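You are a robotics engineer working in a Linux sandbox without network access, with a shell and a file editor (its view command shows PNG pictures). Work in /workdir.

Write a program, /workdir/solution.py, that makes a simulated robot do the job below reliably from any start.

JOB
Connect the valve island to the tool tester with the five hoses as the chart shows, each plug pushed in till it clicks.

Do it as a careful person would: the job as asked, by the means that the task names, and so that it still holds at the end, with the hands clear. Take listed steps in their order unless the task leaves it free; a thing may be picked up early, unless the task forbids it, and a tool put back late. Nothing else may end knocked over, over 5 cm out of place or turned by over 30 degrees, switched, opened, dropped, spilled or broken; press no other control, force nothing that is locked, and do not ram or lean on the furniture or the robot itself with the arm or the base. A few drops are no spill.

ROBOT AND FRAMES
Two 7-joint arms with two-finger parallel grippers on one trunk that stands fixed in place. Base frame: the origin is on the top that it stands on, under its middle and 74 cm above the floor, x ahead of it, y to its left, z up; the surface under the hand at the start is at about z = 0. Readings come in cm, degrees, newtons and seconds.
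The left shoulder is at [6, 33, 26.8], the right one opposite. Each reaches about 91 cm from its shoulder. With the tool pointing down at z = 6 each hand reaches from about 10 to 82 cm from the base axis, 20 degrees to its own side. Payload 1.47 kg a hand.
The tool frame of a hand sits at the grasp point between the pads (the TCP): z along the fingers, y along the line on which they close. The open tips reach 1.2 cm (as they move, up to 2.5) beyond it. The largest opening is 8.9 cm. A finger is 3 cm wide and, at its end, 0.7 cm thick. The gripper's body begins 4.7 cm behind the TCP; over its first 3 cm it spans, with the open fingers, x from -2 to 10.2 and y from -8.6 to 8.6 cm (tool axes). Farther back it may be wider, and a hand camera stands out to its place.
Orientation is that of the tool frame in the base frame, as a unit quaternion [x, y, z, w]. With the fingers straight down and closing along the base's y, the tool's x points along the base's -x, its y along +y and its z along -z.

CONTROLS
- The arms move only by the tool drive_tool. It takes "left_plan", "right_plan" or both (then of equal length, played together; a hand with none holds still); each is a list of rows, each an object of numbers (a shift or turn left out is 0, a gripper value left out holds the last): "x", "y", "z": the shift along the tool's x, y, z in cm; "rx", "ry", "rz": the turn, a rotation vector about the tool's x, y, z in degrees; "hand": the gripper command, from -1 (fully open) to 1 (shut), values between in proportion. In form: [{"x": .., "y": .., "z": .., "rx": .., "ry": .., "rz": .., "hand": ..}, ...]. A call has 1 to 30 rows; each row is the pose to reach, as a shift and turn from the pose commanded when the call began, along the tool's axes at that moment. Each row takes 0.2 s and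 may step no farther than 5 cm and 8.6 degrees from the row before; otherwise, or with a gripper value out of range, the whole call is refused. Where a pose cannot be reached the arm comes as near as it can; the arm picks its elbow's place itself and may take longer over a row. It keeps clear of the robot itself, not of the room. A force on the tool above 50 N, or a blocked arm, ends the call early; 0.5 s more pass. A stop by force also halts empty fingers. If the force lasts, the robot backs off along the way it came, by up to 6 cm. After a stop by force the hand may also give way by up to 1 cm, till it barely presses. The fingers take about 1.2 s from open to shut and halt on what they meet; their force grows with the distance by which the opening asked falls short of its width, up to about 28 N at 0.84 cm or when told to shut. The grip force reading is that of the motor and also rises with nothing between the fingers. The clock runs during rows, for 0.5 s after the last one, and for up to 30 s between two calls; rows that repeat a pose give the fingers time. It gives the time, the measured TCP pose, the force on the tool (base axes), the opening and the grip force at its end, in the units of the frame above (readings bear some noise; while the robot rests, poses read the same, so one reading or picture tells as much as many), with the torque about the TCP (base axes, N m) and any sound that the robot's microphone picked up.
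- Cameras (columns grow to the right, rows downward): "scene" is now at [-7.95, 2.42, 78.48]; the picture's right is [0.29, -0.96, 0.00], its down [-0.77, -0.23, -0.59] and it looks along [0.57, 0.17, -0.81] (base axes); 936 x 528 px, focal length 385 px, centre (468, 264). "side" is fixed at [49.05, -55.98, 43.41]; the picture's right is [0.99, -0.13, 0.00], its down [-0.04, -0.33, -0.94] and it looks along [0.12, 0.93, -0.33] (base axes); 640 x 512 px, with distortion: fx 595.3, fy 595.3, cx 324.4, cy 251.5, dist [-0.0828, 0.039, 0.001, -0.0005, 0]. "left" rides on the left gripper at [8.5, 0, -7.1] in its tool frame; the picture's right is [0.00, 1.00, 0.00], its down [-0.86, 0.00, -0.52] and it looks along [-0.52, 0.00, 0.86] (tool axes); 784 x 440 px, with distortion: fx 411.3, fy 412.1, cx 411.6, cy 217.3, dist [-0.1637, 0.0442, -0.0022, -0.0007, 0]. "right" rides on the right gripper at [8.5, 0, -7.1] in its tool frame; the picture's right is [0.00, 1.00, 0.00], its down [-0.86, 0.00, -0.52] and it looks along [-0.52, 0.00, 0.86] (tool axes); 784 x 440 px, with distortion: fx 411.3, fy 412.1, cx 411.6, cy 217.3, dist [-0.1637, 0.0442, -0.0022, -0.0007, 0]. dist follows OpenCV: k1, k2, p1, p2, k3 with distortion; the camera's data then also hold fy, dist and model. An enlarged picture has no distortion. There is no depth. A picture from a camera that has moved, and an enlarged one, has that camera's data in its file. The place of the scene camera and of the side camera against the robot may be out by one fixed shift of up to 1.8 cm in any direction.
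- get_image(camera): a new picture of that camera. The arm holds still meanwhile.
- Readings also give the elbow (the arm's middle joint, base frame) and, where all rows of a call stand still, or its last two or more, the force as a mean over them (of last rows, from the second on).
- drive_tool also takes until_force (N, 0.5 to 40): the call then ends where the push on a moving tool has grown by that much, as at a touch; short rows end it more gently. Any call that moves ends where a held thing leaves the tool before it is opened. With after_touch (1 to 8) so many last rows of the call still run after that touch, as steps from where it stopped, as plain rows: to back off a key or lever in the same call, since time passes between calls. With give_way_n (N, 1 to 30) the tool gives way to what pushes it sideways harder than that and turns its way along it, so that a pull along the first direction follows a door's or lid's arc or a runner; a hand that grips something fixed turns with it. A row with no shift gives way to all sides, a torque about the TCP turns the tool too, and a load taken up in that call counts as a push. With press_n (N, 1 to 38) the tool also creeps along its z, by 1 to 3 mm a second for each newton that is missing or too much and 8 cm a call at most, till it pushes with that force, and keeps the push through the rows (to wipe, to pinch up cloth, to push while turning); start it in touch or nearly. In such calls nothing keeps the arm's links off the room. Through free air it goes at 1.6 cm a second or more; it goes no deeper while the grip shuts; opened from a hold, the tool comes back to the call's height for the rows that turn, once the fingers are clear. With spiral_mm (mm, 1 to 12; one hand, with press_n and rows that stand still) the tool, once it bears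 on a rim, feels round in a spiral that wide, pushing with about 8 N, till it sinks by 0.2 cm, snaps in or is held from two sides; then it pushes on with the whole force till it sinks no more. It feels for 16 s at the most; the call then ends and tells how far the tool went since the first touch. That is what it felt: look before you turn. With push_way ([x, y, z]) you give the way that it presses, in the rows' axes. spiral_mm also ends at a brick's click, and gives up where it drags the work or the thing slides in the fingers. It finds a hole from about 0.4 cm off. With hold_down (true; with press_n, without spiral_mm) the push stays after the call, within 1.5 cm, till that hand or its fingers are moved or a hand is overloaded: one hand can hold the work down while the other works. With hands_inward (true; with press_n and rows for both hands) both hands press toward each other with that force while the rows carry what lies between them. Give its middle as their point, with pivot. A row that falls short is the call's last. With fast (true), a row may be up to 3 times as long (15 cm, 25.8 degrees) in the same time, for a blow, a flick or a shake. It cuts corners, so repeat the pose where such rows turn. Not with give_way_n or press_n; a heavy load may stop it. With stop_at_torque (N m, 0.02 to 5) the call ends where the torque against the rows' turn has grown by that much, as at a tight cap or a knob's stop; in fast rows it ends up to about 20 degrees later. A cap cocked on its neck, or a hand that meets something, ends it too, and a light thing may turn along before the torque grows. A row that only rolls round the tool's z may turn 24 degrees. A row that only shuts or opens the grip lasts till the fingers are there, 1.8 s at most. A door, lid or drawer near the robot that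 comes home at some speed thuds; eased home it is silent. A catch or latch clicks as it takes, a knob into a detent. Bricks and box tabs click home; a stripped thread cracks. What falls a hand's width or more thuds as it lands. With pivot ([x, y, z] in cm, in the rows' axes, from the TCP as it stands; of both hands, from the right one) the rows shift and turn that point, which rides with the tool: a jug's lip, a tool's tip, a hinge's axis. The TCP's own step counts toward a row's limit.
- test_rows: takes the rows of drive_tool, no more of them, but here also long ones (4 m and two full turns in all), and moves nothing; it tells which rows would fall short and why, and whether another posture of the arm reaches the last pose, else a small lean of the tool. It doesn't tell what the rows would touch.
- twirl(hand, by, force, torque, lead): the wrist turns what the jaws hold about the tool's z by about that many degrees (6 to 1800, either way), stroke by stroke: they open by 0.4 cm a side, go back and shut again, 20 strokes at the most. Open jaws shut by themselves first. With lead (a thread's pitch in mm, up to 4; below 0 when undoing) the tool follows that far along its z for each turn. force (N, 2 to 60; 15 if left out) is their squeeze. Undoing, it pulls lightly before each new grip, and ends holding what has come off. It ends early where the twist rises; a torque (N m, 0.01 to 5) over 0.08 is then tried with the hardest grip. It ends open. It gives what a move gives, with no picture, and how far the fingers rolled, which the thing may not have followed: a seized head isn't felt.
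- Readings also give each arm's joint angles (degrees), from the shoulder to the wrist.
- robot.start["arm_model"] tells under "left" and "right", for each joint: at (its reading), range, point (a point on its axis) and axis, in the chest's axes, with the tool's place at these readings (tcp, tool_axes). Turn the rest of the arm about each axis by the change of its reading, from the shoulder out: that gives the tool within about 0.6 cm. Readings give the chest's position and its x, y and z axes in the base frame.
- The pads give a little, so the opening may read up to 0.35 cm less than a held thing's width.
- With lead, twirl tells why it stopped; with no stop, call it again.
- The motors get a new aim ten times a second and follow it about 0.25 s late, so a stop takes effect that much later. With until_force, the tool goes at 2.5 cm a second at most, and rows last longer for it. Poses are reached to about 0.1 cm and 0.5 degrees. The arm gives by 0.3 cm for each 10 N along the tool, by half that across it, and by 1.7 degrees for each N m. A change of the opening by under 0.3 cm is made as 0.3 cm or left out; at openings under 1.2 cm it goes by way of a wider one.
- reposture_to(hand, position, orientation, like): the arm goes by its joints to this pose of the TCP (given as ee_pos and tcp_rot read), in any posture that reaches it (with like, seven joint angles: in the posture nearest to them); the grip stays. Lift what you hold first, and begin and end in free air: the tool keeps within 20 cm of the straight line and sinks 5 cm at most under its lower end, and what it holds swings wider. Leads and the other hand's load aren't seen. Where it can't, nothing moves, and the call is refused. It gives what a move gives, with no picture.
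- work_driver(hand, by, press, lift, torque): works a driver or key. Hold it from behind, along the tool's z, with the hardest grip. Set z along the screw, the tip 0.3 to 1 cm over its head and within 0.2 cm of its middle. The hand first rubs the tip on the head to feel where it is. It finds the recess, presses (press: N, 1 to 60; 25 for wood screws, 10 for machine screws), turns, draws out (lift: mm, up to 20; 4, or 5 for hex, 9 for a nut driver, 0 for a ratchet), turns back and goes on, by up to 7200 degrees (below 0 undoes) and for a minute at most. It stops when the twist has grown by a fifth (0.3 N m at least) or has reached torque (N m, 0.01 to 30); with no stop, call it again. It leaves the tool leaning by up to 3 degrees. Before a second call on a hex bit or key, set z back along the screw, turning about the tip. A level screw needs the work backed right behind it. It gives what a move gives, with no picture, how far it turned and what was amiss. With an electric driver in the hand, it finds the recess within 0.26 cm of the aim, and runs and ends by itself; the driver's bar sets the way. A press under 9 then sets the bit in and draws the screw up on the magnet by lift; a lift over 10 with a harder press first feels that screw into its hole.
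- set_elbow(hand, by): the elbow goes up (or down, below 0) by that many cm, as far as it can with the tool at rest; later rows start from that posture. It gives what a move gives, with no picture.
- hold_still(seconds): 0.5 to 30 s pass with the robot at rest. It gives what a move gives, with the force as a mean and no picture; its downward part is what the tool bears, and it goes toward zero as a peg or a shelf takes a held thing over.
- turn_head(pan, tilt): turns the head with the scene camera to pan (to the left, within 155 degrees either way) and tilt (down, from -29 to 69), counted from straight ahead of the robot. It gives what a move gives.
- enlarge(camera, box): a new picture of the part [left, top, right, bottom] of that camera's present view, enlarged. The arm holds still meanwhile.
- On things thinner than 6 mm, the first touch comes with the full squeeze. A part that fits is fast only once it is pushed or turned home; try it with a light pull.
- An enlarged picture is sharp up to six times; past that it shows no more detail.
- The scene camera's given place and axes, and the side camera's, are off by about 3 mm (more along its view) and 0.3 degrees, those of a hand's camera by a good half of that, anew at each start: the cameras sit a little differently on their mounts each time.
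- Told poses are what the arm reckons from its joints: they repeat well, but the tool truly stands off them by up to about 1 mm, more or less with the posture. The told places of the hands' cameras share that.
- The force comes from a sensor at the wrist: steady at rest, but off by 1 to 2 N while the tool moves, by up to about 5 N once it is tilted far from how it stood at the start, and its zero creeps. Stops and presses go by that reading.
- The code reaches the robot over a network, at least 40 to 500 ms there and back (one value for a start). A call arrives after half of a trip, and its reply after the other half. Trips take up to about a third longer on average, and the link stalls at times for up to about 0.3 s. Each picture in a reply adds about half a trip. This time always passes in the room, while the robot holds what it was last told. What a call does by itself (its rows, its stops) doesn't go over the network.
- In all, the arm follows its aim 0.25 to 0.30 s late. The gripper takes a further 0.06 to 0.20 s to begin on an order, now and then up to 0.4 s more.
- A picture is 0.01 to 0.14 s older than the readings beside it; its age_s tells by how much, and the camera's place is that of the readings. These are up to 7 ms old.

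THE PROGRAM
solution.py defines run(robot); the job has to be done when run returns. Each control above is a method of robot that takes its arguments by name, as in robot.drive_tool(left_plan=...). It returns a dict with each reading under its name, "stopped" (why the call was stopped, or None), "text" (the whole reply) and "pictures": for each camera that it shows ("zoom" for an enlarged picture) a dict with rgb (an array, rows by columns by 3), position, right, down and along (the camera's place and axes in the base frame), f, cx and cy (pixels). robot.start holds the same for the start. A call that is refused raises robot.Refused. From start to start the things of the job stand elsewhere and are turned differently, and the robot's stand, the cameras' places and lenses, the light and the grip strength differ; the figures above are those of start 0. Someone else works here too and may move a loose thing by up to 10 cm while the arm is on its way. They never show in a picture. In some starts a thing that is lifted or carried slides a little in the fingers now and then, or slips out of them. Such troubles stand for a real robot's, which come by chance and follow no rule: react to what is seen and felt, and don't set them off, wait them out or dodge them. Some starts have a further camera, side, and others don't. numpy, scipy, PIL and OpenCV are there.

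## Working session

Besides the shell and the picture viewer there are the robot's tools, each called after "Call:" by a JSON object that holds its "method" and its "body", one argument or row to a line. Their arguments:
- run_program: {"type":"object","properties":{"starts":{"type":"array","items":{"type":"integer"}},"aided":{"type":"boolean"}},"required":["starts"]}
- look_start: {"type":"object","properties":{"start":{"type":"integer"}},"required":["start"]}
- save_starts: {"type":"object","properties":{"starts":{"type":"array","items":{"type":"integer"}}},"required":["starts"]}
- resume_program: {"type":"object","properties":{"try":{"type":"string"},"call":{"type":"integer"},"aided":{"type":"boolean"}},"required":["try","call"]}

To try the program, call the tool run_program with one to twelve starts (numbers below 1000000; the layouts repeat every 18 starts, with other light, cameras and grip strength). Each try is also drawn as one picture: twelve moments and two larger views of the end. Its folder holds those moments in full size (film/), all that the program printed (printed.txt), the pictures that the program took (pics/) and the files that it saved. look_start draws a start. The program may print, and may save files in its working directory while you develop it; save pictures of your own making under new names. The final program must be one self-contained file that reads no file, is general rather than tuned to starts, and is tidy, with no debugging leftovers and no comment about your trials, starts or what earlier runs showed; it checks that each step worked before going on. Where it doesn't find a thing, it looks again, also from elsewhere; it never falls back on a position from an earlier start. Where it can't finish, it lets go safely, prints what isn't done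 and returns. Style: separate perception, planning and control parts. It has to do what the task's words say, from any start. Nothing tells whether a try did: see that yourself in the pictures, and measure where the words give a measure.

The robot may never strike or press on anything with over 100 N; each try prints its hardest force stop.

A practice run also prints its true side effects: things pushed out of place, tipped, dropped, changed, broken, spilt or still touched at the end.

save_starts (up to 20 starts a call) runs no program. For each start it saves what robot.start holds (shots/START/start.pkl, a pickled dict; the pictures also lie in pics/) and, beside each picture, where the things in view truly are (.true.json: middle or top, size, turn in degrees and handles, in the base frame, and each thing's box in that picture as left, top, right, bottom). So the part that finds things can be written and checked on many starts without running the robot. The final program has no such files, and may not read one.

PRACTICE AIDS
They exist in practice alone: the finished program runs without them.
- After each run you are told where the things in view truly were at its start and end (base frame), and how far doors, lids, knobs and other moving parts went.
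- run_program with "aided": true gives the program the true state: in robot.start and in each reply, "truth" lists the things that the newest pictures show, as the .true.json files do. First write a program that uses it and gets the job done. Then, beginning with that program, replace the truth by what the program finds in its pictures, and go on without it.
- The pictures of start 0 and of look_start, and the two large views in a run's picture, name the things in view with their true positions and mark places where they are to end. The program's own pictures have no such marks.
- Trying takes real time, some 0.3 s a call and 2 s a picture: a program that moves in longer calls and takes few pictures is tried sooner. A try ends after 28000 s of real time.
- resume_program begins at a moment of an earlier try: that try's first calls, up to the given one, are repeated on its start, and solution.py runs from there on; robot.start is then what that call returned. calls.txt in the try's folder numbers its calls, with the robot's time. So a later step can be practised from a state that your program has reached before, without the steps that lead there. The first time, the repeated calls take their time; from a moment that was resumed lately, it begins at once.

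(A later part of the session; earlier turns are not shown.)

```bash
cd /workdir && cat mk.sh && wc -l src/*.py && cat src/1_geometry.py
```

```text
#!/bin/bash
cd /workdir
if [ "$1" = clean ]; then cat src/[1-5]_*.py > solution.py; else cat src/[1-5]_*.py src/9_dev.py $1 > solution.py; fi
python3 -m py_compile solution.py
  179 src/1_geometry.py
  402 src/2_perception.py
  173 src/3_planning.py
  206 src/4_control.py
  252 src/5_job.py
   66 src/9_dev.py
 1278 total
"""Connect the valve island to the tool tester with five hoses, as the chart shows.

The left arm does the work and its hand camera does the looking. It finds the ports and reads
their labels and the chart, draws the hoses aside into lanes, so that no finished loop comes to
lie on a loose hose, and then pushes each hose's plugs into their ports till they click.

Lengths are in cm, angles in degrees and forces in newtons. Places are given in the bench frame:
the base frame turned about z, so that x points out of the ports and y along their row.
"""
from dataclasses import dataclass, field, replace

import cv2
import numpy as np
from scipy import ndimage
from scipy.optimize import linear_sum_assignment
from scipy.spatial.transform import Rotation

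# The parts.
HOSE_COUNT = 5
HOSE_LENGTH = 47.0          # between the middles of its plugs
HOSE_WIDTH = 0.6
NIPPLE_LENGTH = 1.3
BODY_LENGTH = 2.7
BODY_WIDTH = 1.44
RING_RADII = (0.73, 1.0)    # the steel ring round a port
RING_HEIGHT = 0.3
HOLE_RADIUS = 0.37

# The hand.
FULL_OPENING = 8.9
FINGER_END = 2.5            # how far nearly shut fingers reach beyond the TCP
FINGER_HALF_WIDTH = 1.5
FINGER_THICKNESS = 0.7
CAMERA_PLACE = np.array([8.5, 0.0, -7.1])
CAMERA_TILT = 31.1

UP = np.array([0.0, 0.0, 1.0])


# ----------------------------------------------------------------------------------------------
# Geometry
# ----------------------------------------------------------------------------------------------

def turn_about_z(angle):
    return Rotation.from_euler("z", angle, degrees=True).as_matrix()


def direction_of(heading):
    return np.array([np.cos(np.radians(heading)), np.sin(np.radians(heading))])


def heading_of(direction):
    return float(np.degrees(np.arctan2(direction[1], direction[0])))


def wrapped(angle):
    return (angle + 180.0) % 360.0 - 180.0


def tool_axes(heading, lean=0.0, roll=0.0):
    """Fingers down with the camera toward heading; the wrist leans that way and rolls about it."""
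    turn = Rotation.from_euler("ZXY", [heading, roll, lean], degrees=True)
    return turn.as_matrix() @ np.diag([1.0, -1.0, -1.0])


@dataclass
class Pose:
    position: np.ndarray
    axes: np.ndarray

    @classmethod
    def placing(cls, tool_point, place, axes):
        """The pose with these axes that brings a point of the tool to a place."""
        return cls(np.asarray(place, float) - axes @ tool_point, axes)

    @classmethod
    def viewing(cls, place, tilt, heading=0.0):
        """The pose that has the hand camera at a place, looking tilt off the vertical."""
        return cls.placing(CAMERA_PLACE, place, tool_axes(heading, tilt - CAMERA_TILT))

    def shifted(self, shift):
        return Pose(self.position + shift, self.axes)

    def apply(self, tool_points):
        return self.position + np.asarray(tool_points) @ self.axes.T


class Camera:
    """A picture with the place and the lens that it was taken with."""

    def __init__(self, picture, frame):
        self.rgb = np.asarray(picture["rgb"], np.float32)
        self.position = np.asarray(picture["position"], float) @ frame
        self.axes = np.array([picture["right"], picture["down"], picture["along"]], float) @ frame
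        self.focal = np.array([picture["f"], picture.get("fy", picture["f"])], float)
        self.centre = np.array([picture["cx"], picture["cy"]], float)
        self.lens = np.asarray(picture.get("dist", np.zeros(5)), float)
        self.free_rows = self.rgb.shape[0]

    def project(self, points):
        """The pixels of points; those far outside the view come out negative."""
        local = (np.asarray(points) - self.position) @ self.axes.T
        depth = np.maximum(local[..., 2], 1e-3)
        x, y = local[..., 0] / depth, local[..., 1] / depth
        outside = x * x + y * y > 2.5
        x, y = np.where(outside, 0.0, x), np.where(outside, 0.0, y)
        r2 = x * x + y * y
        k1, k2, p1, p2, k3 = self.lens
        radial = 1 + r2 * (k1 + r2 * (k2 + r2 * k3))
        bent = np.stack([x * radial + 2 * p1 * x * y + p2 * (r2 + 2 * x * x),
                         y * radial + 2 * p2 * x * y + p1 * (r2 + 2 * y * y)], axis=-1)
        return np.where(outside[..., None], -100.0, bent * self.focal + self.centre)

    def sample(self, points):
        """The colours seen at a grid of points, and which of the points are in free view."""
        pixels = self.project(points).astype(np.float32)
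        colours = cv2.remap(self.rgb, pixels, None, cv2.INTER_LINEAR, borderMode=cv2.BORDER_REPLICATE)
        limits = (self.rgb.shape[1] - 1, self.free_rows - 1)
        return colours, np.all((pixels >= 0) & (pixels <= limits), axis=-1)


def grid(origin, row_axis, rows, column_axis, columns):
    """Points on a plane, as an array of rows by columns by 3."""
    return (np.asarray(origin, float) + np.multiply.outer(rows, row_axis)[:, None]
            + np.multiply.outer(columns, column_axis)[None])


class ArmModel:
    """The kinematics of one arm, in the base frame."""

    def __init__(self, model, chest):
        self.home = np.array(model["at"], float)
        self.limits = np.array(model["range"], float)
        self.points = np.array(model["point"], float) + chest
        self.axes = np.array(model["axis"], float)
        self.axes /= np.linalg.norm(self.axes, axis=1, keepdims=True)
        self.tool = Pose(np.array(model["tcp"], float) + chest,
                         Rotation.from_matrix(np.array(model["tool_axes"]).T).as_matrix())

    def chain(self, joints):
        """The joints' points and axes, and the tool's pose."""
        turns = Rotation.from_rotvec(self.axes * np.radians(joints - self.home)[:, None]).as_matrix()
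        rotation, shift, points, axes = np.eye(3), np.zeros(3), [], []
        for point, axis, turn in zip(self.points, self.axes, turns):
            points.append(rotation @ point + shift)
            axes.append(rotation @ axis)
            shift = shift + rotation @ (point - turn @ point)
            rotation = rotation @ turn
        tool = Pose(rotation @ self.tool.position + shift, rotation @ self.tool.axes)
        return np.array(points), np.array(axes), tool

    def swivel(self, joints):
        """How far the elbow is swung to the right about the line from shoulder to wrist."""
        shoulder, elbow, wrist = self.chain(joints)[0][[1, 3, 5]]
        line = (wrist - shoulder) / np.linalg.norm(wrist - shoulder)
        top = UP - line * line[2]
        return np.degrees(np.arctan2((elbow - shoulder) @ np.cross(line, top), (elbow - shoulder) @ top))

    def solve(self, pose, swivel, joints):
        """The joint angles near the given ones that reach a pose with that swivel, or None."""
        joints = np.array(joints, float)
        for _ in range(60):
            points, axes, tool = self.chain(joints)
            present = self.swivel(joints)
            error = np.r_[pose.position - tool.position,
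                          30 * Rotation.from_matrix(pose.axes @ tool.axes.T).as_rotvec(),
                          20 * np.radians(wrapped(swivel - present))]
            if np.abs(error).max() < 0.05:
                return wrapped(joints)
            jacobian = np.zeros((7, 7))
            jacobian[:3] = np.cross(axes, tool.position - points).T
            jacobian[3:6] = 30 * axes.T
            for joint in range(4):
                jacobian[6, joint] = 2000 * (self.swivel(joints + 0.01 * np.eye(7)[joint]) - present)
            step = np.degrees(np.linalg.solve(jacobian.T @ jacobian + np.eye(7), jacobian.T @ error))
            joints += step * min(1.0, 15 / np.abs(step).max())
        return None
```

```bash
cd /workdir && cat src/2_perception.py
```

```text
# ----------------------------------------------------------------------------------------------
# Perception: colours
# ----------------------------------------------------------------------------------------------

COLOURS = ("red", "yellow", "green", "blue", "black")
HUES = np.array([0.0, 52.0, 138.0, 220.0])
BRASS = COLOURS.index("yellow")
BLACK = COLOURS.index("black")
PLAIN = -1


def disc(diameter):
    size = int(round(diameter)) // 2 * 2 + 1
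    return cv2.getStructuringElement(cv2.MORPH_ELLIPSE, (size, size))


def opened(mask, diameter):
    return cv2.morphologyEx(mask.astype(np.uint8), cv2.MORPH_OPEN, disc(diameter)) > 0


def white_of(colours):
    """The colour of the pale ground among some colours."""
    colours = colours.reshape(-1, 3)
    darkest = colours.min(axis=1)
    return np.median(colours[darkest >= 0.8 * np.percentile(darkest, 92)], axis=0) + 1.0


def classify(relative, level=1.0):
    """Each pixel's index in COLOURS, or PLAIN, from its colour relative to the ground's white."""
    hue, saturation, value = cv2.split(cv2.cvtColor(relative.astype(np.float32), cv2.COLOR_RGB2HSV))
    vivid = (saturation > 0.42) & (saturation * value > 0.17 * level)
    nearest = np.abs(wrapped(hue[..., None] - HUES)).argmin(axis=-1)
    return np.where(vivid, nearest, np.where(value < 0.52 * level, BLACK, PLAIN))


# ----------------------------------------------------------------------------------------------
# Perception: the ports and their labels
# ----------------------------------------------------------------------------------------------

@dataclass(eq=False)
class Port:
    place: np.ndarray           # the middle of its hole, on the box's face
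    label: tuple = None


def ring_match(camera, x, ys, zs):
    """How much each point of an upright plane looks like the middle of a port (rows are z)."""
    step = ys[1] - ys[0]
    colours, seen = camera.sample(grid([x, 0, 0], UP, zs, [0, 1, 0], ys))
    brightness = np.log(colours.min(axis=-1) + 12.0)
    sight = camera.position - (x, ys.mean(), zs.mean())
    parallax = -RING_HEIGHT * sight[1:] / sight[0]
    half = int(1.45 / step)
    dz, dy = np.mgrid[-half:half + 1, -half:half + 1] * step
    radius = np.hypot(dy - parallax[0], dz - parallax[1])
    pattern = ((radius > RING_RADII[0]) & (radius < RING_RADII[1])) - 1.0 * (np.hypot(dy, dz) < HOLE_RADIUS)
    pattern = ndimage.gaussian_filter(pattern, 0.06 / step).astype(np.float32)
    padded = cv2.copyMakeBorder(brightness, half, half, half, half, cv2.BORDER_REPLICATE)
    return np.where(seen, cv2.matchTemplate(padded, pattern, cv2.TM_CCOEFF_NORMED), 0.0)


def ring_volume(cameras, xs, ys, zs):
    """The views' mean ring match over a block of space, indexed by x, z and y."""
    return np.array([np.mean([ring_match(camera, x, ys, zs) for camera in cameras], axis=0) for x in xs])


def find_port_row(cameras, xs, ys, zs, known):
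    """The best row of evenly spaced rings beside the known rows, or None."""
    volume = ndimage.maximum_filter(ring_volume(cameras, xs, ys, zs), (1, 2, 2))
    for row in known:
        volume[..., (ys > row[0, 1] - 2.5) & (ys < row[-1, 1] + 2.5)] = 0.0
    best_score, best_row = 0.34, None
    for pitch in np.arange(2.8, 4.6, 0.04):
        shifts = np.round(np.arange(HOSE_COUNT) * pitch / (ys[1] - ys[0])).astype(int)
        rings = np.array([volume[..., shift:shift + len(ys) - shifts[-1]] for shift in shifts])
        score = (rings.min(axis=0) + rings.mean(axis=0)) / 2
        i, k, j = np.unravel_index(score.argmax(), score.shape)
        if score[i, k, j] > best_score and rings[:, i, k, j].min() > 0.27:
            best_score, best_row = score[i, k, j], np.array([[xs[i], ys[j + shift], zs[k]] for shift in shifts])
    return best_row


def refine_port_row(cameras, row):
    """The row's ports as two close views show them, or None."""
    places = []
    for x, y, z in row:
        xs = x + np.arange(-1.2, 1.21, 0.1)
        ys, zs = y + np.arange(-2.4, 2.41, 0.05), z + np.arange(-2.7, 2.71, 0.05)
        volume = ring_volume(cameras, xs, ys, zs)
        if volume.max() < 0.35:
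            return None
        i, k, j = ndimage.center_of_mass(np.maximum(volume - 0.9 * volume.max(), 0))
        places.append([xs[0] + 0.1 * i, ys[0] + 0.05 * j, zs[0] + 0.05 * k])
    places, order = np.array(places), np.arange(len(row))
    slope, start = np.polyfit(order, places, 1)
    line = start + np.outer(order, slope)
    line[:, 2] = places[:, 2].mean()
    return line if np.abs(line - places).max() < 0.4 else None


def lettering(patch):
    """The pale lettering on a dark patch: its picture at a fixed size, and its width by height."""
    grey = cv2.normalize(cv2.GaussianBlur(patch.min(axis=-1), (0, 0), 0.8), None, 0, 255, cv2.NORM_MINMAX)
    _, ink = cv2.threshold(grey.astype(np.uint8), 0, 1, cv2.THRESH_OTSU)
    _, marks, stats, _ = cv2.connectedComponentsWithStats(ink)
    heights = stats[1:, cv2.CC_STAT_HEIGHT]
    if len(heights) == 0:
        return np.zeros((20, 60)), 1.0
    letters = np.isin(marks, 1 + np.flatnonzero(heights > 0.6 * heights.max()))
    left, top, width, height = cv2.boundingRect(letters.astype(np.uint8))
    picture = cv2.resize(grey[top:top + height, left:left + width], (60, 20), interpolation=cv2.INTER_AREA)
    picture = ndimage.gaussian_filter(picture, 1.0)
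    picture -= picture.mean()
    return picture / (np.linalg.norm(picture) + 1e-6), width / height


def port_label(camera, place, pitch):
    """The lettering above a port."""
    points = grid(place, UP, np.arange(3.35, 1.15, -0.03), [0, 1, 0], np.arange(-pitch / 2, pitch / 2, 0.03))
    return lettering(camera.sample(points)[0])


def label_likeness(one, other):
    return float((one[0] * other[0]).sum() - 0.3 * abs(np.log(one[1] / other[1])))


def plug_colour_at(camera, port, white):
    """The colour of the plug that stands out of a port, or PLAIN."""
    points = grid(port.place + 0.5 * UP, [1, 0, 0], np.arange(1.2, 2.4, 0.1), [0, 1, 0], np.arange(-0.4, 0.41, 0.1))
    classes = classify(camera.sample(points)[0] / white, 0.6)
    shares = [(classes == colour).mean() for colour in range(len(COLOURS))]
    return int(np.argmax(shares)) if max(shares) > 0.5 else PLAIN


# ----------------------------------------------------------------------------------------------
# Perception: the chart
# ----------------------------------------------------------------------------------------------

def box_corners(mask):
    """The corners of a roughly upright box: top left, top right, bottom right, bottom left."""
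    picks = [np.argmin(columns + rows), np.argmax(columns - rows),
             np.argmax(columns + rows), np.argmin(columns - rows)]
    return np.float32([[columns[pick], rows[pick]] for pick in picks])


def is_box(mask):
    corners = box_corners(mask)
    width, height = np.linalg.norm(corners[[1, 3]] - corners[0], axis=1)
    return 0.9 * height < width < 4 * height and 0.82 < cv2.contourArea(corners) / mask.sum() < 1.1


def chart_label(colours, mask):
    """The lettering in one of the chart's boxes."""
    corners = box_corners(mask)
    height = 80
    width = int(height * np.linalg.norm(corners[1] - corners[0]) / np.linalg.norm(corners[3] - corners[0]))
    upright = np.float32([[0, 0], [width, 0], [width, height], [0, height]])
    patch = cv2.warpPerspective(colours, cv2.getPerspectiveTransform(corners, upright), (width, height))
    return lettering(patch[4:-4, 4:-4])


def read_chart(camera, middle):
    """The chart's lines near a place, by colour: each joins two lettered boxes."""
    scale = 12.0
    points = grid(middle, [-0.45, 0, 0.89], np.arange(24, -24, -1 / scale), [0, 1, 0], np.arange(-36, 36, 1 / scale))
    colours, seen = camera.sample(points)
    relative = cv2.GaussianBlur(colours / white_of(colours[seen]), (0, 0), 0.7)
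    darkest = relative.min(axis=-1)
    paper = cv2.morphologyEx(darkest, cv2.MORPH_CLOSE, disc(5.5 * scale))
    ink = (darkest < 0.76 * paper) & (darkest < 0.45 * paper + 0.55 * cv2.erode(darkest, disc(0.8 * scale)))
    gaps, _ = ndimage.label(~ink)
    ink |= (np.bincount(gaps.ravel()) < 9 * scale ** 2)[gaps]
    thick = cv2.morphologyEx(ink.astype(np.uint8), cv2.MORPH_OPEN, np.ones((21, 21), np.uint8)) > 0
    boxes, _ = ndimage.label(thick)
    classes, lines = classify(relative, paper), {}
    for colour in range(len(COLOURS)):
        bars, _ = ndimage.label(opened((classes == colour) & ink & ~thick, 0.4 * scale))
        for number, (_, columns) in enumerate(ndimage.find_objects(bars), 1):
            if columns.stop - columns.start < 8 * scale:
                continue
            near = cv2.dilate((bars == number).astype(np.uint8), np.ones((1, 17), np.uint8)) > 0
            ends = [boxes == box for box in np.unique(boxes[near & thick])]
            if len(ends) == 2 and all(seen[end].all() and is_box(end) for end in ends):
                lines[colour] = [chart_label(colours, end) for end in ends]
    return lines


def is_legible(labels, ports):
    return all(max(label_likeness(label, port.label) for port in ports) > 0.5 for label in labels)


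def match_chart(lines, ports):
    """For each colour its two ports, the one with the greater y first; None if a label is unclear."""
    ends = [(colour, label) for colour, labels in lines.items() for label in labels]
    likeness = np.array([[label_likeness(label, port.label) for port in ports] for _, label in ends])
    rows, columns = linear_sum_assignment(-likeness)
    if likeness[rows, columns].min() < 0.4:
        return None
    wiring = {}
    for row, column in zip(rows, columns):
        wiring.setdefault(ends[row][0], []).append(ports[column])
    return {colour: sorted(pair, key=lambda port: -port.place[1]) for colour, pair in wiring.items()}


# ----------------------------------------------------------------------------------------------
# Perception: the table, the hoses and their plugs
# ----------------------------------------------------------------------------------------------

class Bench:
    """What stands fixed: the two boxes with their ports, and the table."""

    def __init__(self, rows):
        self.rows = rows
        self.ports = [port for row in rows for port in row]
        self.face = max(port.place[0] for port in self.ports)
        self.first, self.last = self.ports[0].place[1], self.ports[-1].place[1]
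        self.blocks = []
        for row in rows:
            (x, left, z), right = row[0].place, row[-1].place[1]
            self.blocks.append(np.array([[x - 10, left - 2.4, -5], [x + 0.1, right + 2.4, z + 4.0]]))
            self.blocks.append(np.array([[x - 10, left - 1.6, -5], [x - 0.5, right + 1.6, z + 7.3]]))
        self.outline = np.empty((0, 2), np.float32)

    def add_table(self, points):
        self.outline = cv2.convexHull(np.vstack([self.outline, points]).astype(np.float32))[:, 0]

    def inside_table(self, points):
        """How far points lie within the table's outline."""
        edges = np.roll(self.outline, -1, axis=0) - self.outline
        inward = edges[:, ::-1] * (-1, 1) / np.linalg.norm(edges, axis=1, keepdims=True)
        return (np.asarray(points)[..., :2] @ inward.T - (self.outline * inward).sum(axis=1)).min(axis=-1)

    def shows(self, points, eye):
        """Which points are on the table, and not behind a box as seen from an eye."""
        shown = (self.inside_table(points) > -1.0) & (points[..., 0] > self.face - 6)
        for block in self.blocks:
            entry, leave = (block[:, None, None] - eye) / (points - eye + 1e-9)
            entry, leave = np.minimum(entry, leave).max(axis=-1), np.maximum(entry, leave).min(axis=-1)
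            shown &= entry > np.minimum(leave, 1.0)
        return shown

    def clearance(self, points):
        """The least distance from some points to the boxes."""
        return min(np.linalg.norm(np.maximum(np.maximum(low - points, points - high), 0), axis=-1).min()
                   for low, high in self.blocks)


@dataclass(eq=False)
class Plug:
    colour: int
    middle: np.ndarray          # of its body
    direction: np.ndarray       # toward its tip
    hose: np.ndarray = field(default=None, repr=False)      # points along its hose
    covered: float = 0.0        # how much of that hose lies under other hoses

    @property
    def tip(self):
        return self.middle + self.direction * (BODY_LENGTH / 2 + NIPPLE_LENGTH)


def patch_points(along, across):
    """Points of a rectangle in a plug's or a finger's own axes."""
    return np.array([(a, b) for a in np.linspace(*along) for b in across])


def placed(points, middle, direction):
    """Such points on the table, for one or for many places and directions."""
    middle, direction = np.asarray(middle)[..., None, :], np.asarray(direction)[..., None, :]
    return middle + points[:, :1] * direction + points[:, 1:] * (direction[..., ::-1] * (-1, 1))


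class TableMap:
    """The table as seen from straight above, with each spot's colour."""

    TRACE_STEP = 0.4
    BODY = patch_points((-1.3, 1.3, 9), (-0.58, -0.3, 0.3, 0.58))
    NIPPLE = patch_points((1.95, 2.5, 3), (-0.15, 0.15))
    TAIL = patch_points((-4.4, -2.9, 4), (-0.12, 0.12))
    FERRULE = patch_points((-2.05, -1.85, 2), (-0.1, 0.1))
    AROUND = np.vstack([patch_points((-1.1, 1.1, 4), (-0.92, 0.92)),
                        patch_points((1.7, 2.0, 2), (-0.58, 0.58)),
                        patch_points((-2.0, -1.7, 2), (-0.62, 0.62))])

    def __init__(self, camera, bench, corner, size, scale):
        self.corner, self.scale, self.eye = np.asarray(corner, float), scale, camera.position
        xs, ys = (np.arange(int(length * scale)) / scale for length in size)
        points = grid([*self.corner, BODY_WIDTH / 2], [1, 0, 0], xs, [0, 1, 0], ys)
        colours, seen = camera.sample(points)
        self.seen = seen & bench.shows(points, camera.position)
        self.white = white_of(colours[self.seen]) if self.seen.any() else np.full(3, 255.0)
        relative = cv2.GaussianBlur(colours / self.white, (0, 0), 0.7)
        darkest = np.where(self.seen, relative.min(axis=-1), 0).astype(np.float32)
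        level = cv2.blur(cv2.morphologyEx(darkest, cv2.MORPH_CLOSE, disc(3.5 * scale)), (5, 5))
        classes = np.where(self.seen, classify(relative, np.maximum(level, 0.3)), PLAIN)
        solid = (classes != BLACK) | opened(classes == BLACK, 0.3 * scale)
        self.classes = np.where(solid, classes, PLAIN)
        self.layers = [ndimage.gaussian_filter((self.classes == colour).astype(np.float32), 0.09 * scale)
                       for colour in range(len(COLOURS))]
        self.things = sum(self.layers)

    def read(self, layer, points, order=1):
        indices = np.moveaxis((np.asarray(points) - self.corner) * self.scale, -1, 0)
        return ndimage.map_coordinates(layer, indices, order=order, output=float)

    def sees(self, points):
        return self.read(self.seen, points, order=0) > 0

    def others(self, colour, points):
        """How far each point is taken up by something of another colour."""
        return self.read(self.things, points) - self.read(self.layers[colour], points)

    def plug_score(self, colour, middles, directions):
        def share(layer, points):
            return self.read(layer, placed(points, middles, directions)).mean(axis=-1)

        own = self.layers[colour]
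        body = 0.7 * share(own, self.BODY) + 0.3 * share(self.things, self.BODY)
        return (body - 0.7 * share(own, self.AROUND) + 0.25 * share(self.layers[BRASS], self.NIPPLE)
                + 0.15 * share(own, self.TAIL) - 0.15 * share(own, self.FERRULE))

    def fit_plug(self, colour, middle):
        """The best fit of a plug near a place: its score and the plug."""
        heading, score = 0.0, 0.0
        for reach, turn, turns in ((0.6, 180.0, 31), (0.24, 12.0, 9), (0.08, 4.0, 9)):
            steps = np.linspace(-reach, reach, 7)
            dx, dy, dh = (part.ravel() for part in np.meshgrid(steps, steps, np.linspace(-turn, turn, turns)))
            middles = middle + np.column_stack([dx, dy])
            scores = self.plug_score(colour, middles, direction_of(heading + dh).T)
            best = scores.argmax()
            middle, heading, score = middles[best], heading + dh[best], scores[best]
        return score, Plug(colour, middle, direction_of(heading))

    def plugs(self, colour):
        """The plugs of one colour that lie in view, each with its hose traced."""
        bulk = ndimage.gaussian_filter(self.layers[colour], 0.5 * self.scale)
        peaks = np.argwhere((bulk == ndimage.maximum_filter(bulk, int(1.5 * self.scale))) & (bulk > 0.52))
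        peaks = sorted(peaks, key=lambda peak: -bulk[tuple(peak)])[:8]
        fits = [self.fit_plug(colour, self.corner + peak / self.scale) for peak in peaks]
        found = []
        for score, plug in sorted(fits, key=lambda fit: -fit[0]):
            apart = all(np.linalg.norm(plug.middle - other.middle) > 1.3 for other in found)
            if score > 0.75 and apart and len(found) < 2:
                self.trace(plug)
                found.append(plug)
        return found

    def trace(self, plug):
        """Follow a plug's hose as far as it is in view, also under other hoses."""
        own = self.layers[plug.colour]
        point, heading = plug.middle - 2.4 * plug.direction, heading_of(-plug.direction)
        turns, ahead = np.arange(-16.0, 16.1, 2.0), np.array([0.4, 0.9, 1.4, 2.0])
        path, last_seen = [point], 0
        while len(path) * self.TRACE_STEP < HOSE_LENGTH - 5 and (len(path) - last_seen) * self.TRACE_STEP < 8:
            directions = direction_of(heading + turns).T
            points = placed(np.array([(a, b) for a in ahead for b in (-0.2, 0, 0.2)]), point, directions)
            scores = (self.read(own, points) + 0.2 * self.read(self.things, points)).mean(axis=-1)
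            best = np.argmax(scores - 0.004 * np.abs(turns))
            point, heading = point + self.TRACE_STEP * directions[best], heading + turns[best]
            path.append(point)
            if self.read(own, [point])[0] > 0.5:
                last_seen = len(path)
        plug.hose = np.array(path[:max(last_seen, 1)])
        plug.covered = self.TRACE_STEP * float((self.others(plug.colour, plug.hose) > 0.5).sum())

    def hose_at(self, colour, spot):
        """The middle and the direction of a hose near a spot, or None."""
        points = self.corner + np.argwhere(self.classes == colour) / self.scale
        for _ in range(2):
            near = points[np.linalg.norm(points - spot, axis=1) < 1.9]
            if not 1.0 < len(near) / self.scale ** 2 < 3.4:
                return None
            spot = near.mean(axis=0)
        direction = np.linalg.eigh(np.cov(near.T))[1][:, 1]
        slant = (spot - self.eye[:2]) / self.eye[2]
        return spot + slant * (BODY_WIDTH - HOSE_WIDTH) / 2, direction


def table_outline(camera, corner, size):
    """Points round the part of the table that a picture shows."""
    scale = 3.0
    xs, ys = (np.arange(int(length * scale)) / scale for length in size)
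    colours, seen = camera.sample(grid([*corner, 0.0], [1, 0, 0], xs, [0, 1, 0], ys))
    darkest = (colours / white_of(colours[seen])).min(axis=-1)
    pale = cv2.morphologyEx((seen & (darkest > 0.68)).astype(np.uint8), cv2.MORPH_CLOSE, disc(1.6 * scale))
    parts, _ = ndimage.label(opened(pale, 2.5 * scale))
    table = parts == 1 + np.bincount(parts.ravel(), minlength=2)[1:].argmax()
    return cv2.convexHull((corner + np.argwhere(table) / scale).astype(np.float32))[:, 0]


def held_tip(camera, hand, depth):
    """Where along the tool's x the held plug's nipple ends, if its axis lies at that depth."""
    along = np.arange(-5.5, -1.0, 0.02)
    points = hand.apply(grid([0, 0, depth], [1, 0, 0], along, [0, 1, 0], np.arange(-0.6, 0.61, 0.04)))
    colours = cv2.GaussianBlur(camera.sample(points)[0], (0, 0), 1.2)
    red, green, blue = np.moveaxis(colours + 4.0, -1, 0)
    brass = (blue < 0.55 * green) & (green < 1.05 * red) & (green > 0.5 * red)
    width = ndimage.median_filter(brass.sum(axis=1) * 0.04, 7)
    rows = np.flatnonzero(width > 0.3)
    return along[rows[0]] if len(rows) > 10 and rows[0] > 0 else None
```

```bash
cd /workdir && cat src/3_planning.py src/4_control.py
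```

```text
# ----------------------------------------------------------------------------------------------
# Planning: the arm's posture
# ----------------------------------------------------------------------------------------------

ELBOW_OUT = np.array([80.0, 40.0, -80.0, 110.0, 30.0, 80.0, 0.0])
POLE_FOOT = np.array([-3.0, 0.0, 0.0])


def plan_posture(model, pose, head):
    """Joint angles for a pose in the base frame, or None.

    The elbow swings away from the chart, as far as the pole of the robot's head leaves room.
    """
    pole, joints = np.linspace(POLE_FOOT, head, 30), ELBOW_OUT
    for swivel in range(64, -25, -8):
        joints = model.solve(pose, swivel, joints)
        if joints is None:
            return None
        shoulder, elbow, wrist = model.chain(joints)[0][[1, 3, 5]]
        links = np.vstack([np.linspace(shoulder, elbow, 10), np.linspace(elbow, wrist, 10)])
        within = np.all((joints > model.limits[:, 0] + 6) & (joints < model.limits[:, 1] - 6))
        if within and np.linalg.norm(links[:, None] - pole, axis=-1).min() > 16.0:
            return joints
    return None


# ----------------------------------------------------------------------------------------------
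# Planning: grasps
# ----------------------------------------------------------------------------------------------

PLUG_LEAN = 8.0             # keeps the hand's body off the box while a plug goes in
PLUG_OPENING = 2.6
HOSE_OPENING = 2.0
GRIP_BEHIND_TIP = 3.5
FINGERTIPS = np.array([0.0, 0.0, FINGER_END])


@dataclass
class Grasp:
    plug: Plug
    spot: np.ndarray            # where the fingers come down
    direction: np.ndarray       # of the hose there, toward the plug's tip
    heading: float
    lean: float
    opening: float
    reach: float                # how far the spot is from the plug's tip

    @property
    def on_plug(self):
        return self.reach < 5.0

    @property
    def pose(self):
        """The tool's pose with the fingers' lowest edge on the table."""
        height = FINGER_HALF_WIDTH * abs(np.sin(np.radians(self.lean)))
        return Pose.placing(FINGERTIPS, [*self.spot, height], tool_axes(self.heading, self.lean))


def hand_points(opening):
    """Points on the hand's outline, in its tool frame."""
    gap = opening / 2
    sections = [(2.5, 1.6, gap + 0.7), (1.2, 1.6, gap + 1.5), (-0.7, 1.6, gap + 1.6), (-2.5, 1.6, gap + 2.0),
                (-3.5, 1.2, gap + 3.4), (-4.6, 1.2, gap + 5.3), (-5.6, 1.2, gap + 5.2), (-5.0, 2.8, 5.2),
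                (-8.0, 3.1, 5.3), (-12.0, 3.5, 5.2), (-8.3, 5.8, 1.9)]
    points = [(a * x, b * y, z) for z, x, y in sections for a in (-1, 0, 1) for b in (-1, 0, 1)]
    return np.array(points + [(x, y, -6.5) for x in (7.0, 9.0, 10.6) for y in (-2.2, 2.2)])


def crowding(table, grasp):
    """The share of the fingers' room that other hoses take up."""
    half = grasp.opening / 2 + FINGER_THICKNESS + 0.15
    room = placed(patch_points((-1.7, 1.7, 18), np.linspace(-half, half, 21)), grasp.spot, grasp.direction)
    taken = table.others(grasp.plug.colour, room) > 0.5
    own_nipple = np.linalg.norm(room - (grasp.plug.tip - 0.6 * grasp.plug.direction), axis=1) < 1.1
    return float((taken & ~own_nipple).mean())


def grasp_fits(bench, table, grasp, tolerance=1.0):
    """Whether the fingers have room there, and the hand keeps off the boxes and within its range."""
    return (grasp.spot[1] < bench.last - 4 and bench.inside_table(grasp.spot) > 0.3
            and bench.clearance(grasp.pose.apply(hand_points(grasp.opening))) > 0.6 / tolerance
            and crowding(table, grasp) < 0.015 * tolerance)


def plug_grasp(plug, opening=PLUG_OPENING):
    """The grasp from which a plug can be pushed into a port."""
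    return Grasp(plug, plug.tip - GRIP_BEHIND_TIP * plug.direction, plug.direction,
                 heading_of(-plug.direction), PLUG_LEAN, opening, GRIP_BEHIND_TIP)


def plug_grasps(plug):
    return [plug_grasp(plug, opening) for opening in (PLUG_OPENING, 2.1)]


def hose_grasps(plug, best_reach, farthest):
    """Grasps along a plug's hose, the more handy ones first."""
    ranked = []
    for index in range(4, len(plug.hose) - 4, 2):
        reach = np.linalg.norm(plug.tip - plug.hose[0]) + index * TableMap.TRACE_STEP
        if reach > farthest:
            break
        direction = plug.hose[index - 4] - plug.hose[index + 4]
        direction /= np.linalg.norm(direction)
        spot = plug.hose[index - 2:index + 3].mean(axis=0)
        for side in (-1, 1):
            heading = heading_of(side * direction)
            cost = abs(reach - best_reach) + (3 if side > 0 else 0) + (50 if abs(heading) > 135 else 0)
            ranked.append((cost, Grasp(plug, spot, direction, heading, 0.0, HOSE_OPENING, reach)))
    return [grasp for _, grasp in sorted(ranked, key=lambda entry: entry[0])]


# ----------------------------------------------------------------------------------------------
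# Planning: where the hoses wait
# ----------------------------------------------------------------------------------------------

def lane_range(bench):
    """The least and the greatest x for a hose that waits beside the boxes."""
    xs = np.arange(bench.face, bench.face + 45, 0.25)
    room = bench.inside_table(np.column_stack([xs, np.full_like(xs, bench.first - 4)]))
    return bench.face + 6.0, xs[room > 3.5].max()


def plan_lanes(bench, plugs):
    """The x of a lane for each colour, in the order in which the hoses lie."""
    order = sorted(plugs, key=lambda colour: np.mean([plug.middle[0] for plug in plugs[colour]]))
    return dict(zip(order, np.linspace(*lane_range(bench), len(order))))


def is_in_the_way(bench, plugs):
    """Whether a loose hose lies where the finished loops are to lie."""
    return any(plug.middle[1] > bench.first + 5 for plug in plugs)


def staging_cost(colour, lane, waiting, bench):
    """How much drawing this hose into its lane would stir the other waiting hoses."""
    others = np.vstack([np.empty((0, 2))] + [np.vstack([plug.tip, plug.middle, plug.hose])
                                             for other, plugs in waiting.items() if other != colour for plug in plugs])
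    in_lane = (np.abs(others[:, 0] - lane) < 2.0) & (others[:, 1] < bench.first + 2)
    return 4 * max(plug.covered for plug in waiting[colour]) + min(0.1 * in_lane.sum(), 2.0)


def staging_grasps(plugs):
    """Grasps near a hose's near end, each with the length of hose from there to its far tip."""
    near = min(plugs, key=lambda plug: plug.middle[1])
    if len(plugs) == 2 or near.direction[1] < 0:
        return [(grasp, HOSE_LENGTH + 4 - grasp.reach) for grasp in hose_grasps(near, 11.0, 24.0)]
    return [(grasp, grasp.reach) for grasp in hose_grasps(near, 40.0, 42.0)]


def staging_path(bench, grasp, length, lane):
    """The fingers' way that draws a hose into its lane, with its far tip just beside the boxes."""
    end = bench.first - 1.0 - length
    entry = max(grasp.spot[1] - max(5.0, 0.6 * abs(lane - grasp.spot[0])), end)
    axes = tool_axes(90.0 * np.sign(grasp.heading))
    drift = 0.3 * (np.mean(lane_range(bench)) + 2 - lane)
    return [grasp.pose.shifted(5 * UP), Pose.placing(FINGERTIPS, [lane, entry, 5.0], axes),
            Pose.placing(FINGERTIPS, [lane + drift, end, 4.0], axes)]


def clear_spot_shift(bench, table, plug, anchor):
    """The shortest shift that brings a plug to where the fingers have room for it, or None."""
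    shifts = np.array([(dx, dy) for dx in np.arange(-14, 14.1, 1.0) for dy in np.arange(-4, 14.1, 1.0)])
    for shift in shifts[np.argsort(np.linalg.norm(shifts, axis=1))]:
        moved = Plug(plug.colour, plug.middle + shift, plug.direction)
        grasp = plug_grasp(moved, opening=5.0)
        room = placed(patch_points((-4, 4, 17), np.linspace(-3.2, 3.2, 15)), moved.middle, moved.direction)
        slack = anchor is None or np.linalg.norm(moved.middle - anchor.place[:2]) < HOSE_LENGTH - 5
        if (slack and np.linalg.norm(shift) > 2 and bench.inside_table(moved.middle) > 4 and table.sees(room).all()
                and table.others(plug.colour, room).max() < 0.5 and grasp_fits(bench, table, grasp)):
            return shift
    return None


# ----------------------------------------------------------------------------------------------
# Control: the arm
# ----------------------------------------------------------------------------------------------

class Setback(Exception):
    """A step didn't work out; the job goes on from a new look."""


class Arm:
    """One arm with its hand and its camera, commanded in the bench frame."""

    def __init__(self, robot, side, frame):
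        self.robot, self.side, self.frame = robot, side, frame
        self.reply = robot.start
        self.model = ArmModel(robot.start["arm_model"][side], np.array(robot.start["chest position"]))
        self.head = np.array(robot.start["pictures"]["scene"]["position"], float)
        self.picture, self.picture_pose = robot.start["pictures"][side], self.pose

    def reading(self, name):
        return np.array(self.reply[f"{self.side}_{name}"], float)

    @property
    def pose(self):
        axes = Rotation.from_quat(self.reading("tcp_rot")).as_matrix()
        return Pose(self.reading("ee_pos") @ self.frame, self.frame.T @ axes)

    @property
    def force(self):
        steady = f"{self.side}_mean force" in self.reply
        return self.reading("mean force" if steady else "wrist_force") @ self.frame

    @property
    def width(self):
        return float(self.reading("width"))

    @property
    def heard_click(self):
        return any(line.startswith("heard") and ("snap" in line or "click" in line)
                   for line in self.reply["text"].splitlines())

    def in_base(self, pose):
        return Pose(self.frame @ pose.position, self.frame @ pose.axes)

    def posture(self, pose):
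        return plan_posture(self.model, self.in_base(pose), self.head)

    def drive(self, steps, opening=None, **options):
        """One call of rows, each a shift and a turn in the bench frame; tells why it stopped."""
        axes = self.pose.axes
        rows = [dict(zip(("x", "y", "z", "rx", "ry", "rz"), map(float, np.r_[shift @ axes, turn @ axes])))
                for shift, turn in steps]
        if opening is not None:
            rows[0]["hand"] = float(np.clip(1 - 2 * opening / FULL_OPENING, -1, 1))
        self.reply = self.robot.drive_tool(**{f"{self.side}_plan": rows}, **options)
        return self.reply["stopped"]

    def nudge(self, shift, step=1.0, **options):
        """Shift the tool from its commanded pose, which also holds under a load."""
        count = max(1, int(np.ceil(np.linalg.norm(shift) / step)))
        return self.drive([(np.asarray(shift, float) * (i + 1) / count, np.zeros(3)) for i in range(count)], **options)

    def grip(self, opening):
        self.nudge(np.zeros(3), opening=opening)

    def follow(self, *poses, step=3.0, opening=None):
        """Take the unloaded tool through some poses in straight lines."""
        path, last = [], self.pose
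        for pose in poses:
            shift = pose.position - last.position
            turn = Rotation.from_matrix(pose.axes @ last.axes.T).as_rotvec()
            count = max(1, int(np.ceil(max(np.linalg.norm(shift) / step, np.degrees(np.linalg.norm(turn)) / 7.5))))
            path += [Pose(last.position + shift * part, Rotation.from_rotvec(turn * part).as_matrix() @ last.axes)
                     for part in np.arange(1, count + 1) / count]
            last = pose
        for first in range(0, len(path), 30):
            start = self.pose
            stopped = self.drive([(pose.position - start.position,
                                   Rotation.from_matrix(pose.axes @ start.axes.T).as_rotvec(degrees=True))
                                  for pose in path[first:first + 30]], opening)
            if stopped:
                raise Setback(f"a move was stopped: {stopped}")
        if np.linalg.norm(self.pose.position - last.position) > 1.0:
            raise Setback("a move fell short")

    def reposture(self, pose, joints):
        """Go by the joints to a pose of the base frame."""
        self.reply = self.robot.reposture_to(
            hand=self.side, position=pose.position.tolist(), like=joints.tolist(),
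            orientation=Rotation.from_matrix(pose.axes).as_quat().tolist())

    def travel(self, pose):
        """Go through free air to a pose, with the elbow away from the chart."""
        joints = self.posture(pose)
        if joints is None:
            raise Setback("a pose is out of reach")
        try:
            self.reposture(self.in_base(pose), joints)
        except self.robot.Refused:
            self.follow(pose)
        if self.reply["stopped"]:
            raise Setback(f"a move was stopped: {self.reply['stopped']}")

    def rise(self, height, opening=None):
        """Lift the tool straight up to that height, if it is lower."""
        pose = self.pose
        if pose.position[2] < height - 0.5 or opening is not None:
            self.follow(pose.shifted(UP * max(height - pose.position[2], 0)), opening=opening)

    def look(self, past_fingers=False):
        """A picture from the hand camera; its free view ends where the fingers begin, unless told."""
        self.picture = self.robot.get_image(camera=self.side)["pictures"][self.side]
        self.picture_pose = self.pose
        camera = Camera(self.picture, self.frame)
        if not past_fingers:
            finger_end = FINGER_END - 1.3 * (self.width / FULL_OPENING) ** 3
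            camera.free_rows = camera.project(self.pose.apply([FINGER_HALF_WIDTH + 0.2, 0, finger_end + 0.1]))[1]
        return camera

    def zoom(self, points):
        """An enlarged picture of some points."""
        in_tool = (np.asarray(points) - self.pose.position) @ self.pose.axes
        camera = Camera(self.picture, self.frame)
        pixels, size = camera.project(self.picture_pose.apply(in_tool)), np.array(camera.rgb.shape[1::-1])
        half = np.clip((np.ptp(pixels, axis=0) / size).max(), 1 / 6, 0.95) * size / 2
        middle = np.clip((pixels.min(axis=0) + pixels.max(axis=0)) / 2, half, size - half)
        box = [int(value) for value in np.r_[middle - half, middle + half]]
        return Camera(self.robot.enlarge(camera=self.side, box=box)["pictures"]["zoom"], self.frame)


# ----------------------------------------------------------------------------------------------
# Control: taking, laying down and pushing in
# ----------------------------------------------------------------------------------------------

ARM_GIVE = 0.03             # cm for each newton along the fingers
PUSH_LIMIT = 33.0


def touch_down(arm, pose):
    """Bring the fingers down on the table at a pose, and ease off; tells the TCP's height at the touch."""
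    arm.follow(pose.shifted(1.5 * UP), step=2.5)
    free = arm.force[2]
    arm.nudge(-2.0 * UP, step=0.25, until_force=4.0)
    height = arm.pose.position[2]
    arm.nudge(UP * (0.12 + ARM_GIVE * max(arm.force[2] - free, 0)))
    if height > pose.position[2] + 0.45:
        raise Setback("the fingers came down on something")
    return height


def close_on(arm, grasp):
    arm.grip(0.0)
    check_hold(arm, grasp)


def check_hold(arm, grasp):
    least, most = (1.2, 1.62) if grasp.on_plug else (0.2, 0.8)
    if not least < arm.width < most:
        raise Setback(f"the fingers read {arm.width:.2f} cm")


def lay_down(arm, grasp):
    """Lower what the fingers hold to just above the table, and let go."""
    arm.nudge(UP * (grasp.pose.position[2] + 0.5 - arm.pose.position[2]), until_force=6.0)
    arm.grip(grasp.opening)


def push_home(arm, tip, hole):
    """Push the held plug at a hole, yielding sideways. Tells whether it clicked."""
    free, clicked, touch = arm.force, False, None
    step = np.array([-0.7, 0.0, 0.0])
    for _ in range(22):
        arm.nudge(step, step=0.25)
        load = arm.force - free
        depth = hole[0] - arm.pose.apply(tip)[0]
        if arm.heard_click:
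            clicked = True
            break
        if touch is None and load[0] > 2.5:
            touch = depth
        on_face = load[0] > 12.0 and depth < 0.6 and depth - touch < 0.25
        if on_face or load[0] > PUSH_LIMIT or depth > 2.0 or arm.reply["stopped"]:
            break
        advance = 0.15 if np.linalg.norm(load[1:]) > 4.0 else 0.3
        step = np.array([-advance, 0.015 * load[1], 0.015 * load[2] - (0.15 * advance if load[0] > 2.5 else 0)])
    unload(arm, free)
    return clicked


def unload(arm, free):
    """Give way till the tool bears no more than it did in free air."""
    for _ in range(4):
        load = arm.force - free
        if np.linalg.norm(load) < 2.5:
            break
        arm.nudge(load * (0.052, 0.02, 0.02) + UP * 0.008 * load[0], step=0.5)


def holds_fast(arm, free):
    """Try a seated plug with a light pull."""
    seat = arm.pose.position[0]
    arm.nudge([0.3, 0, 0], step=0.3)
    fast = free[0] - arm.force[0] > 2.0 and arm.pose.position[0] - seat < 0.25
    arm.nudge([-0.25, 0, 0], step=0.3)
    return fast
```

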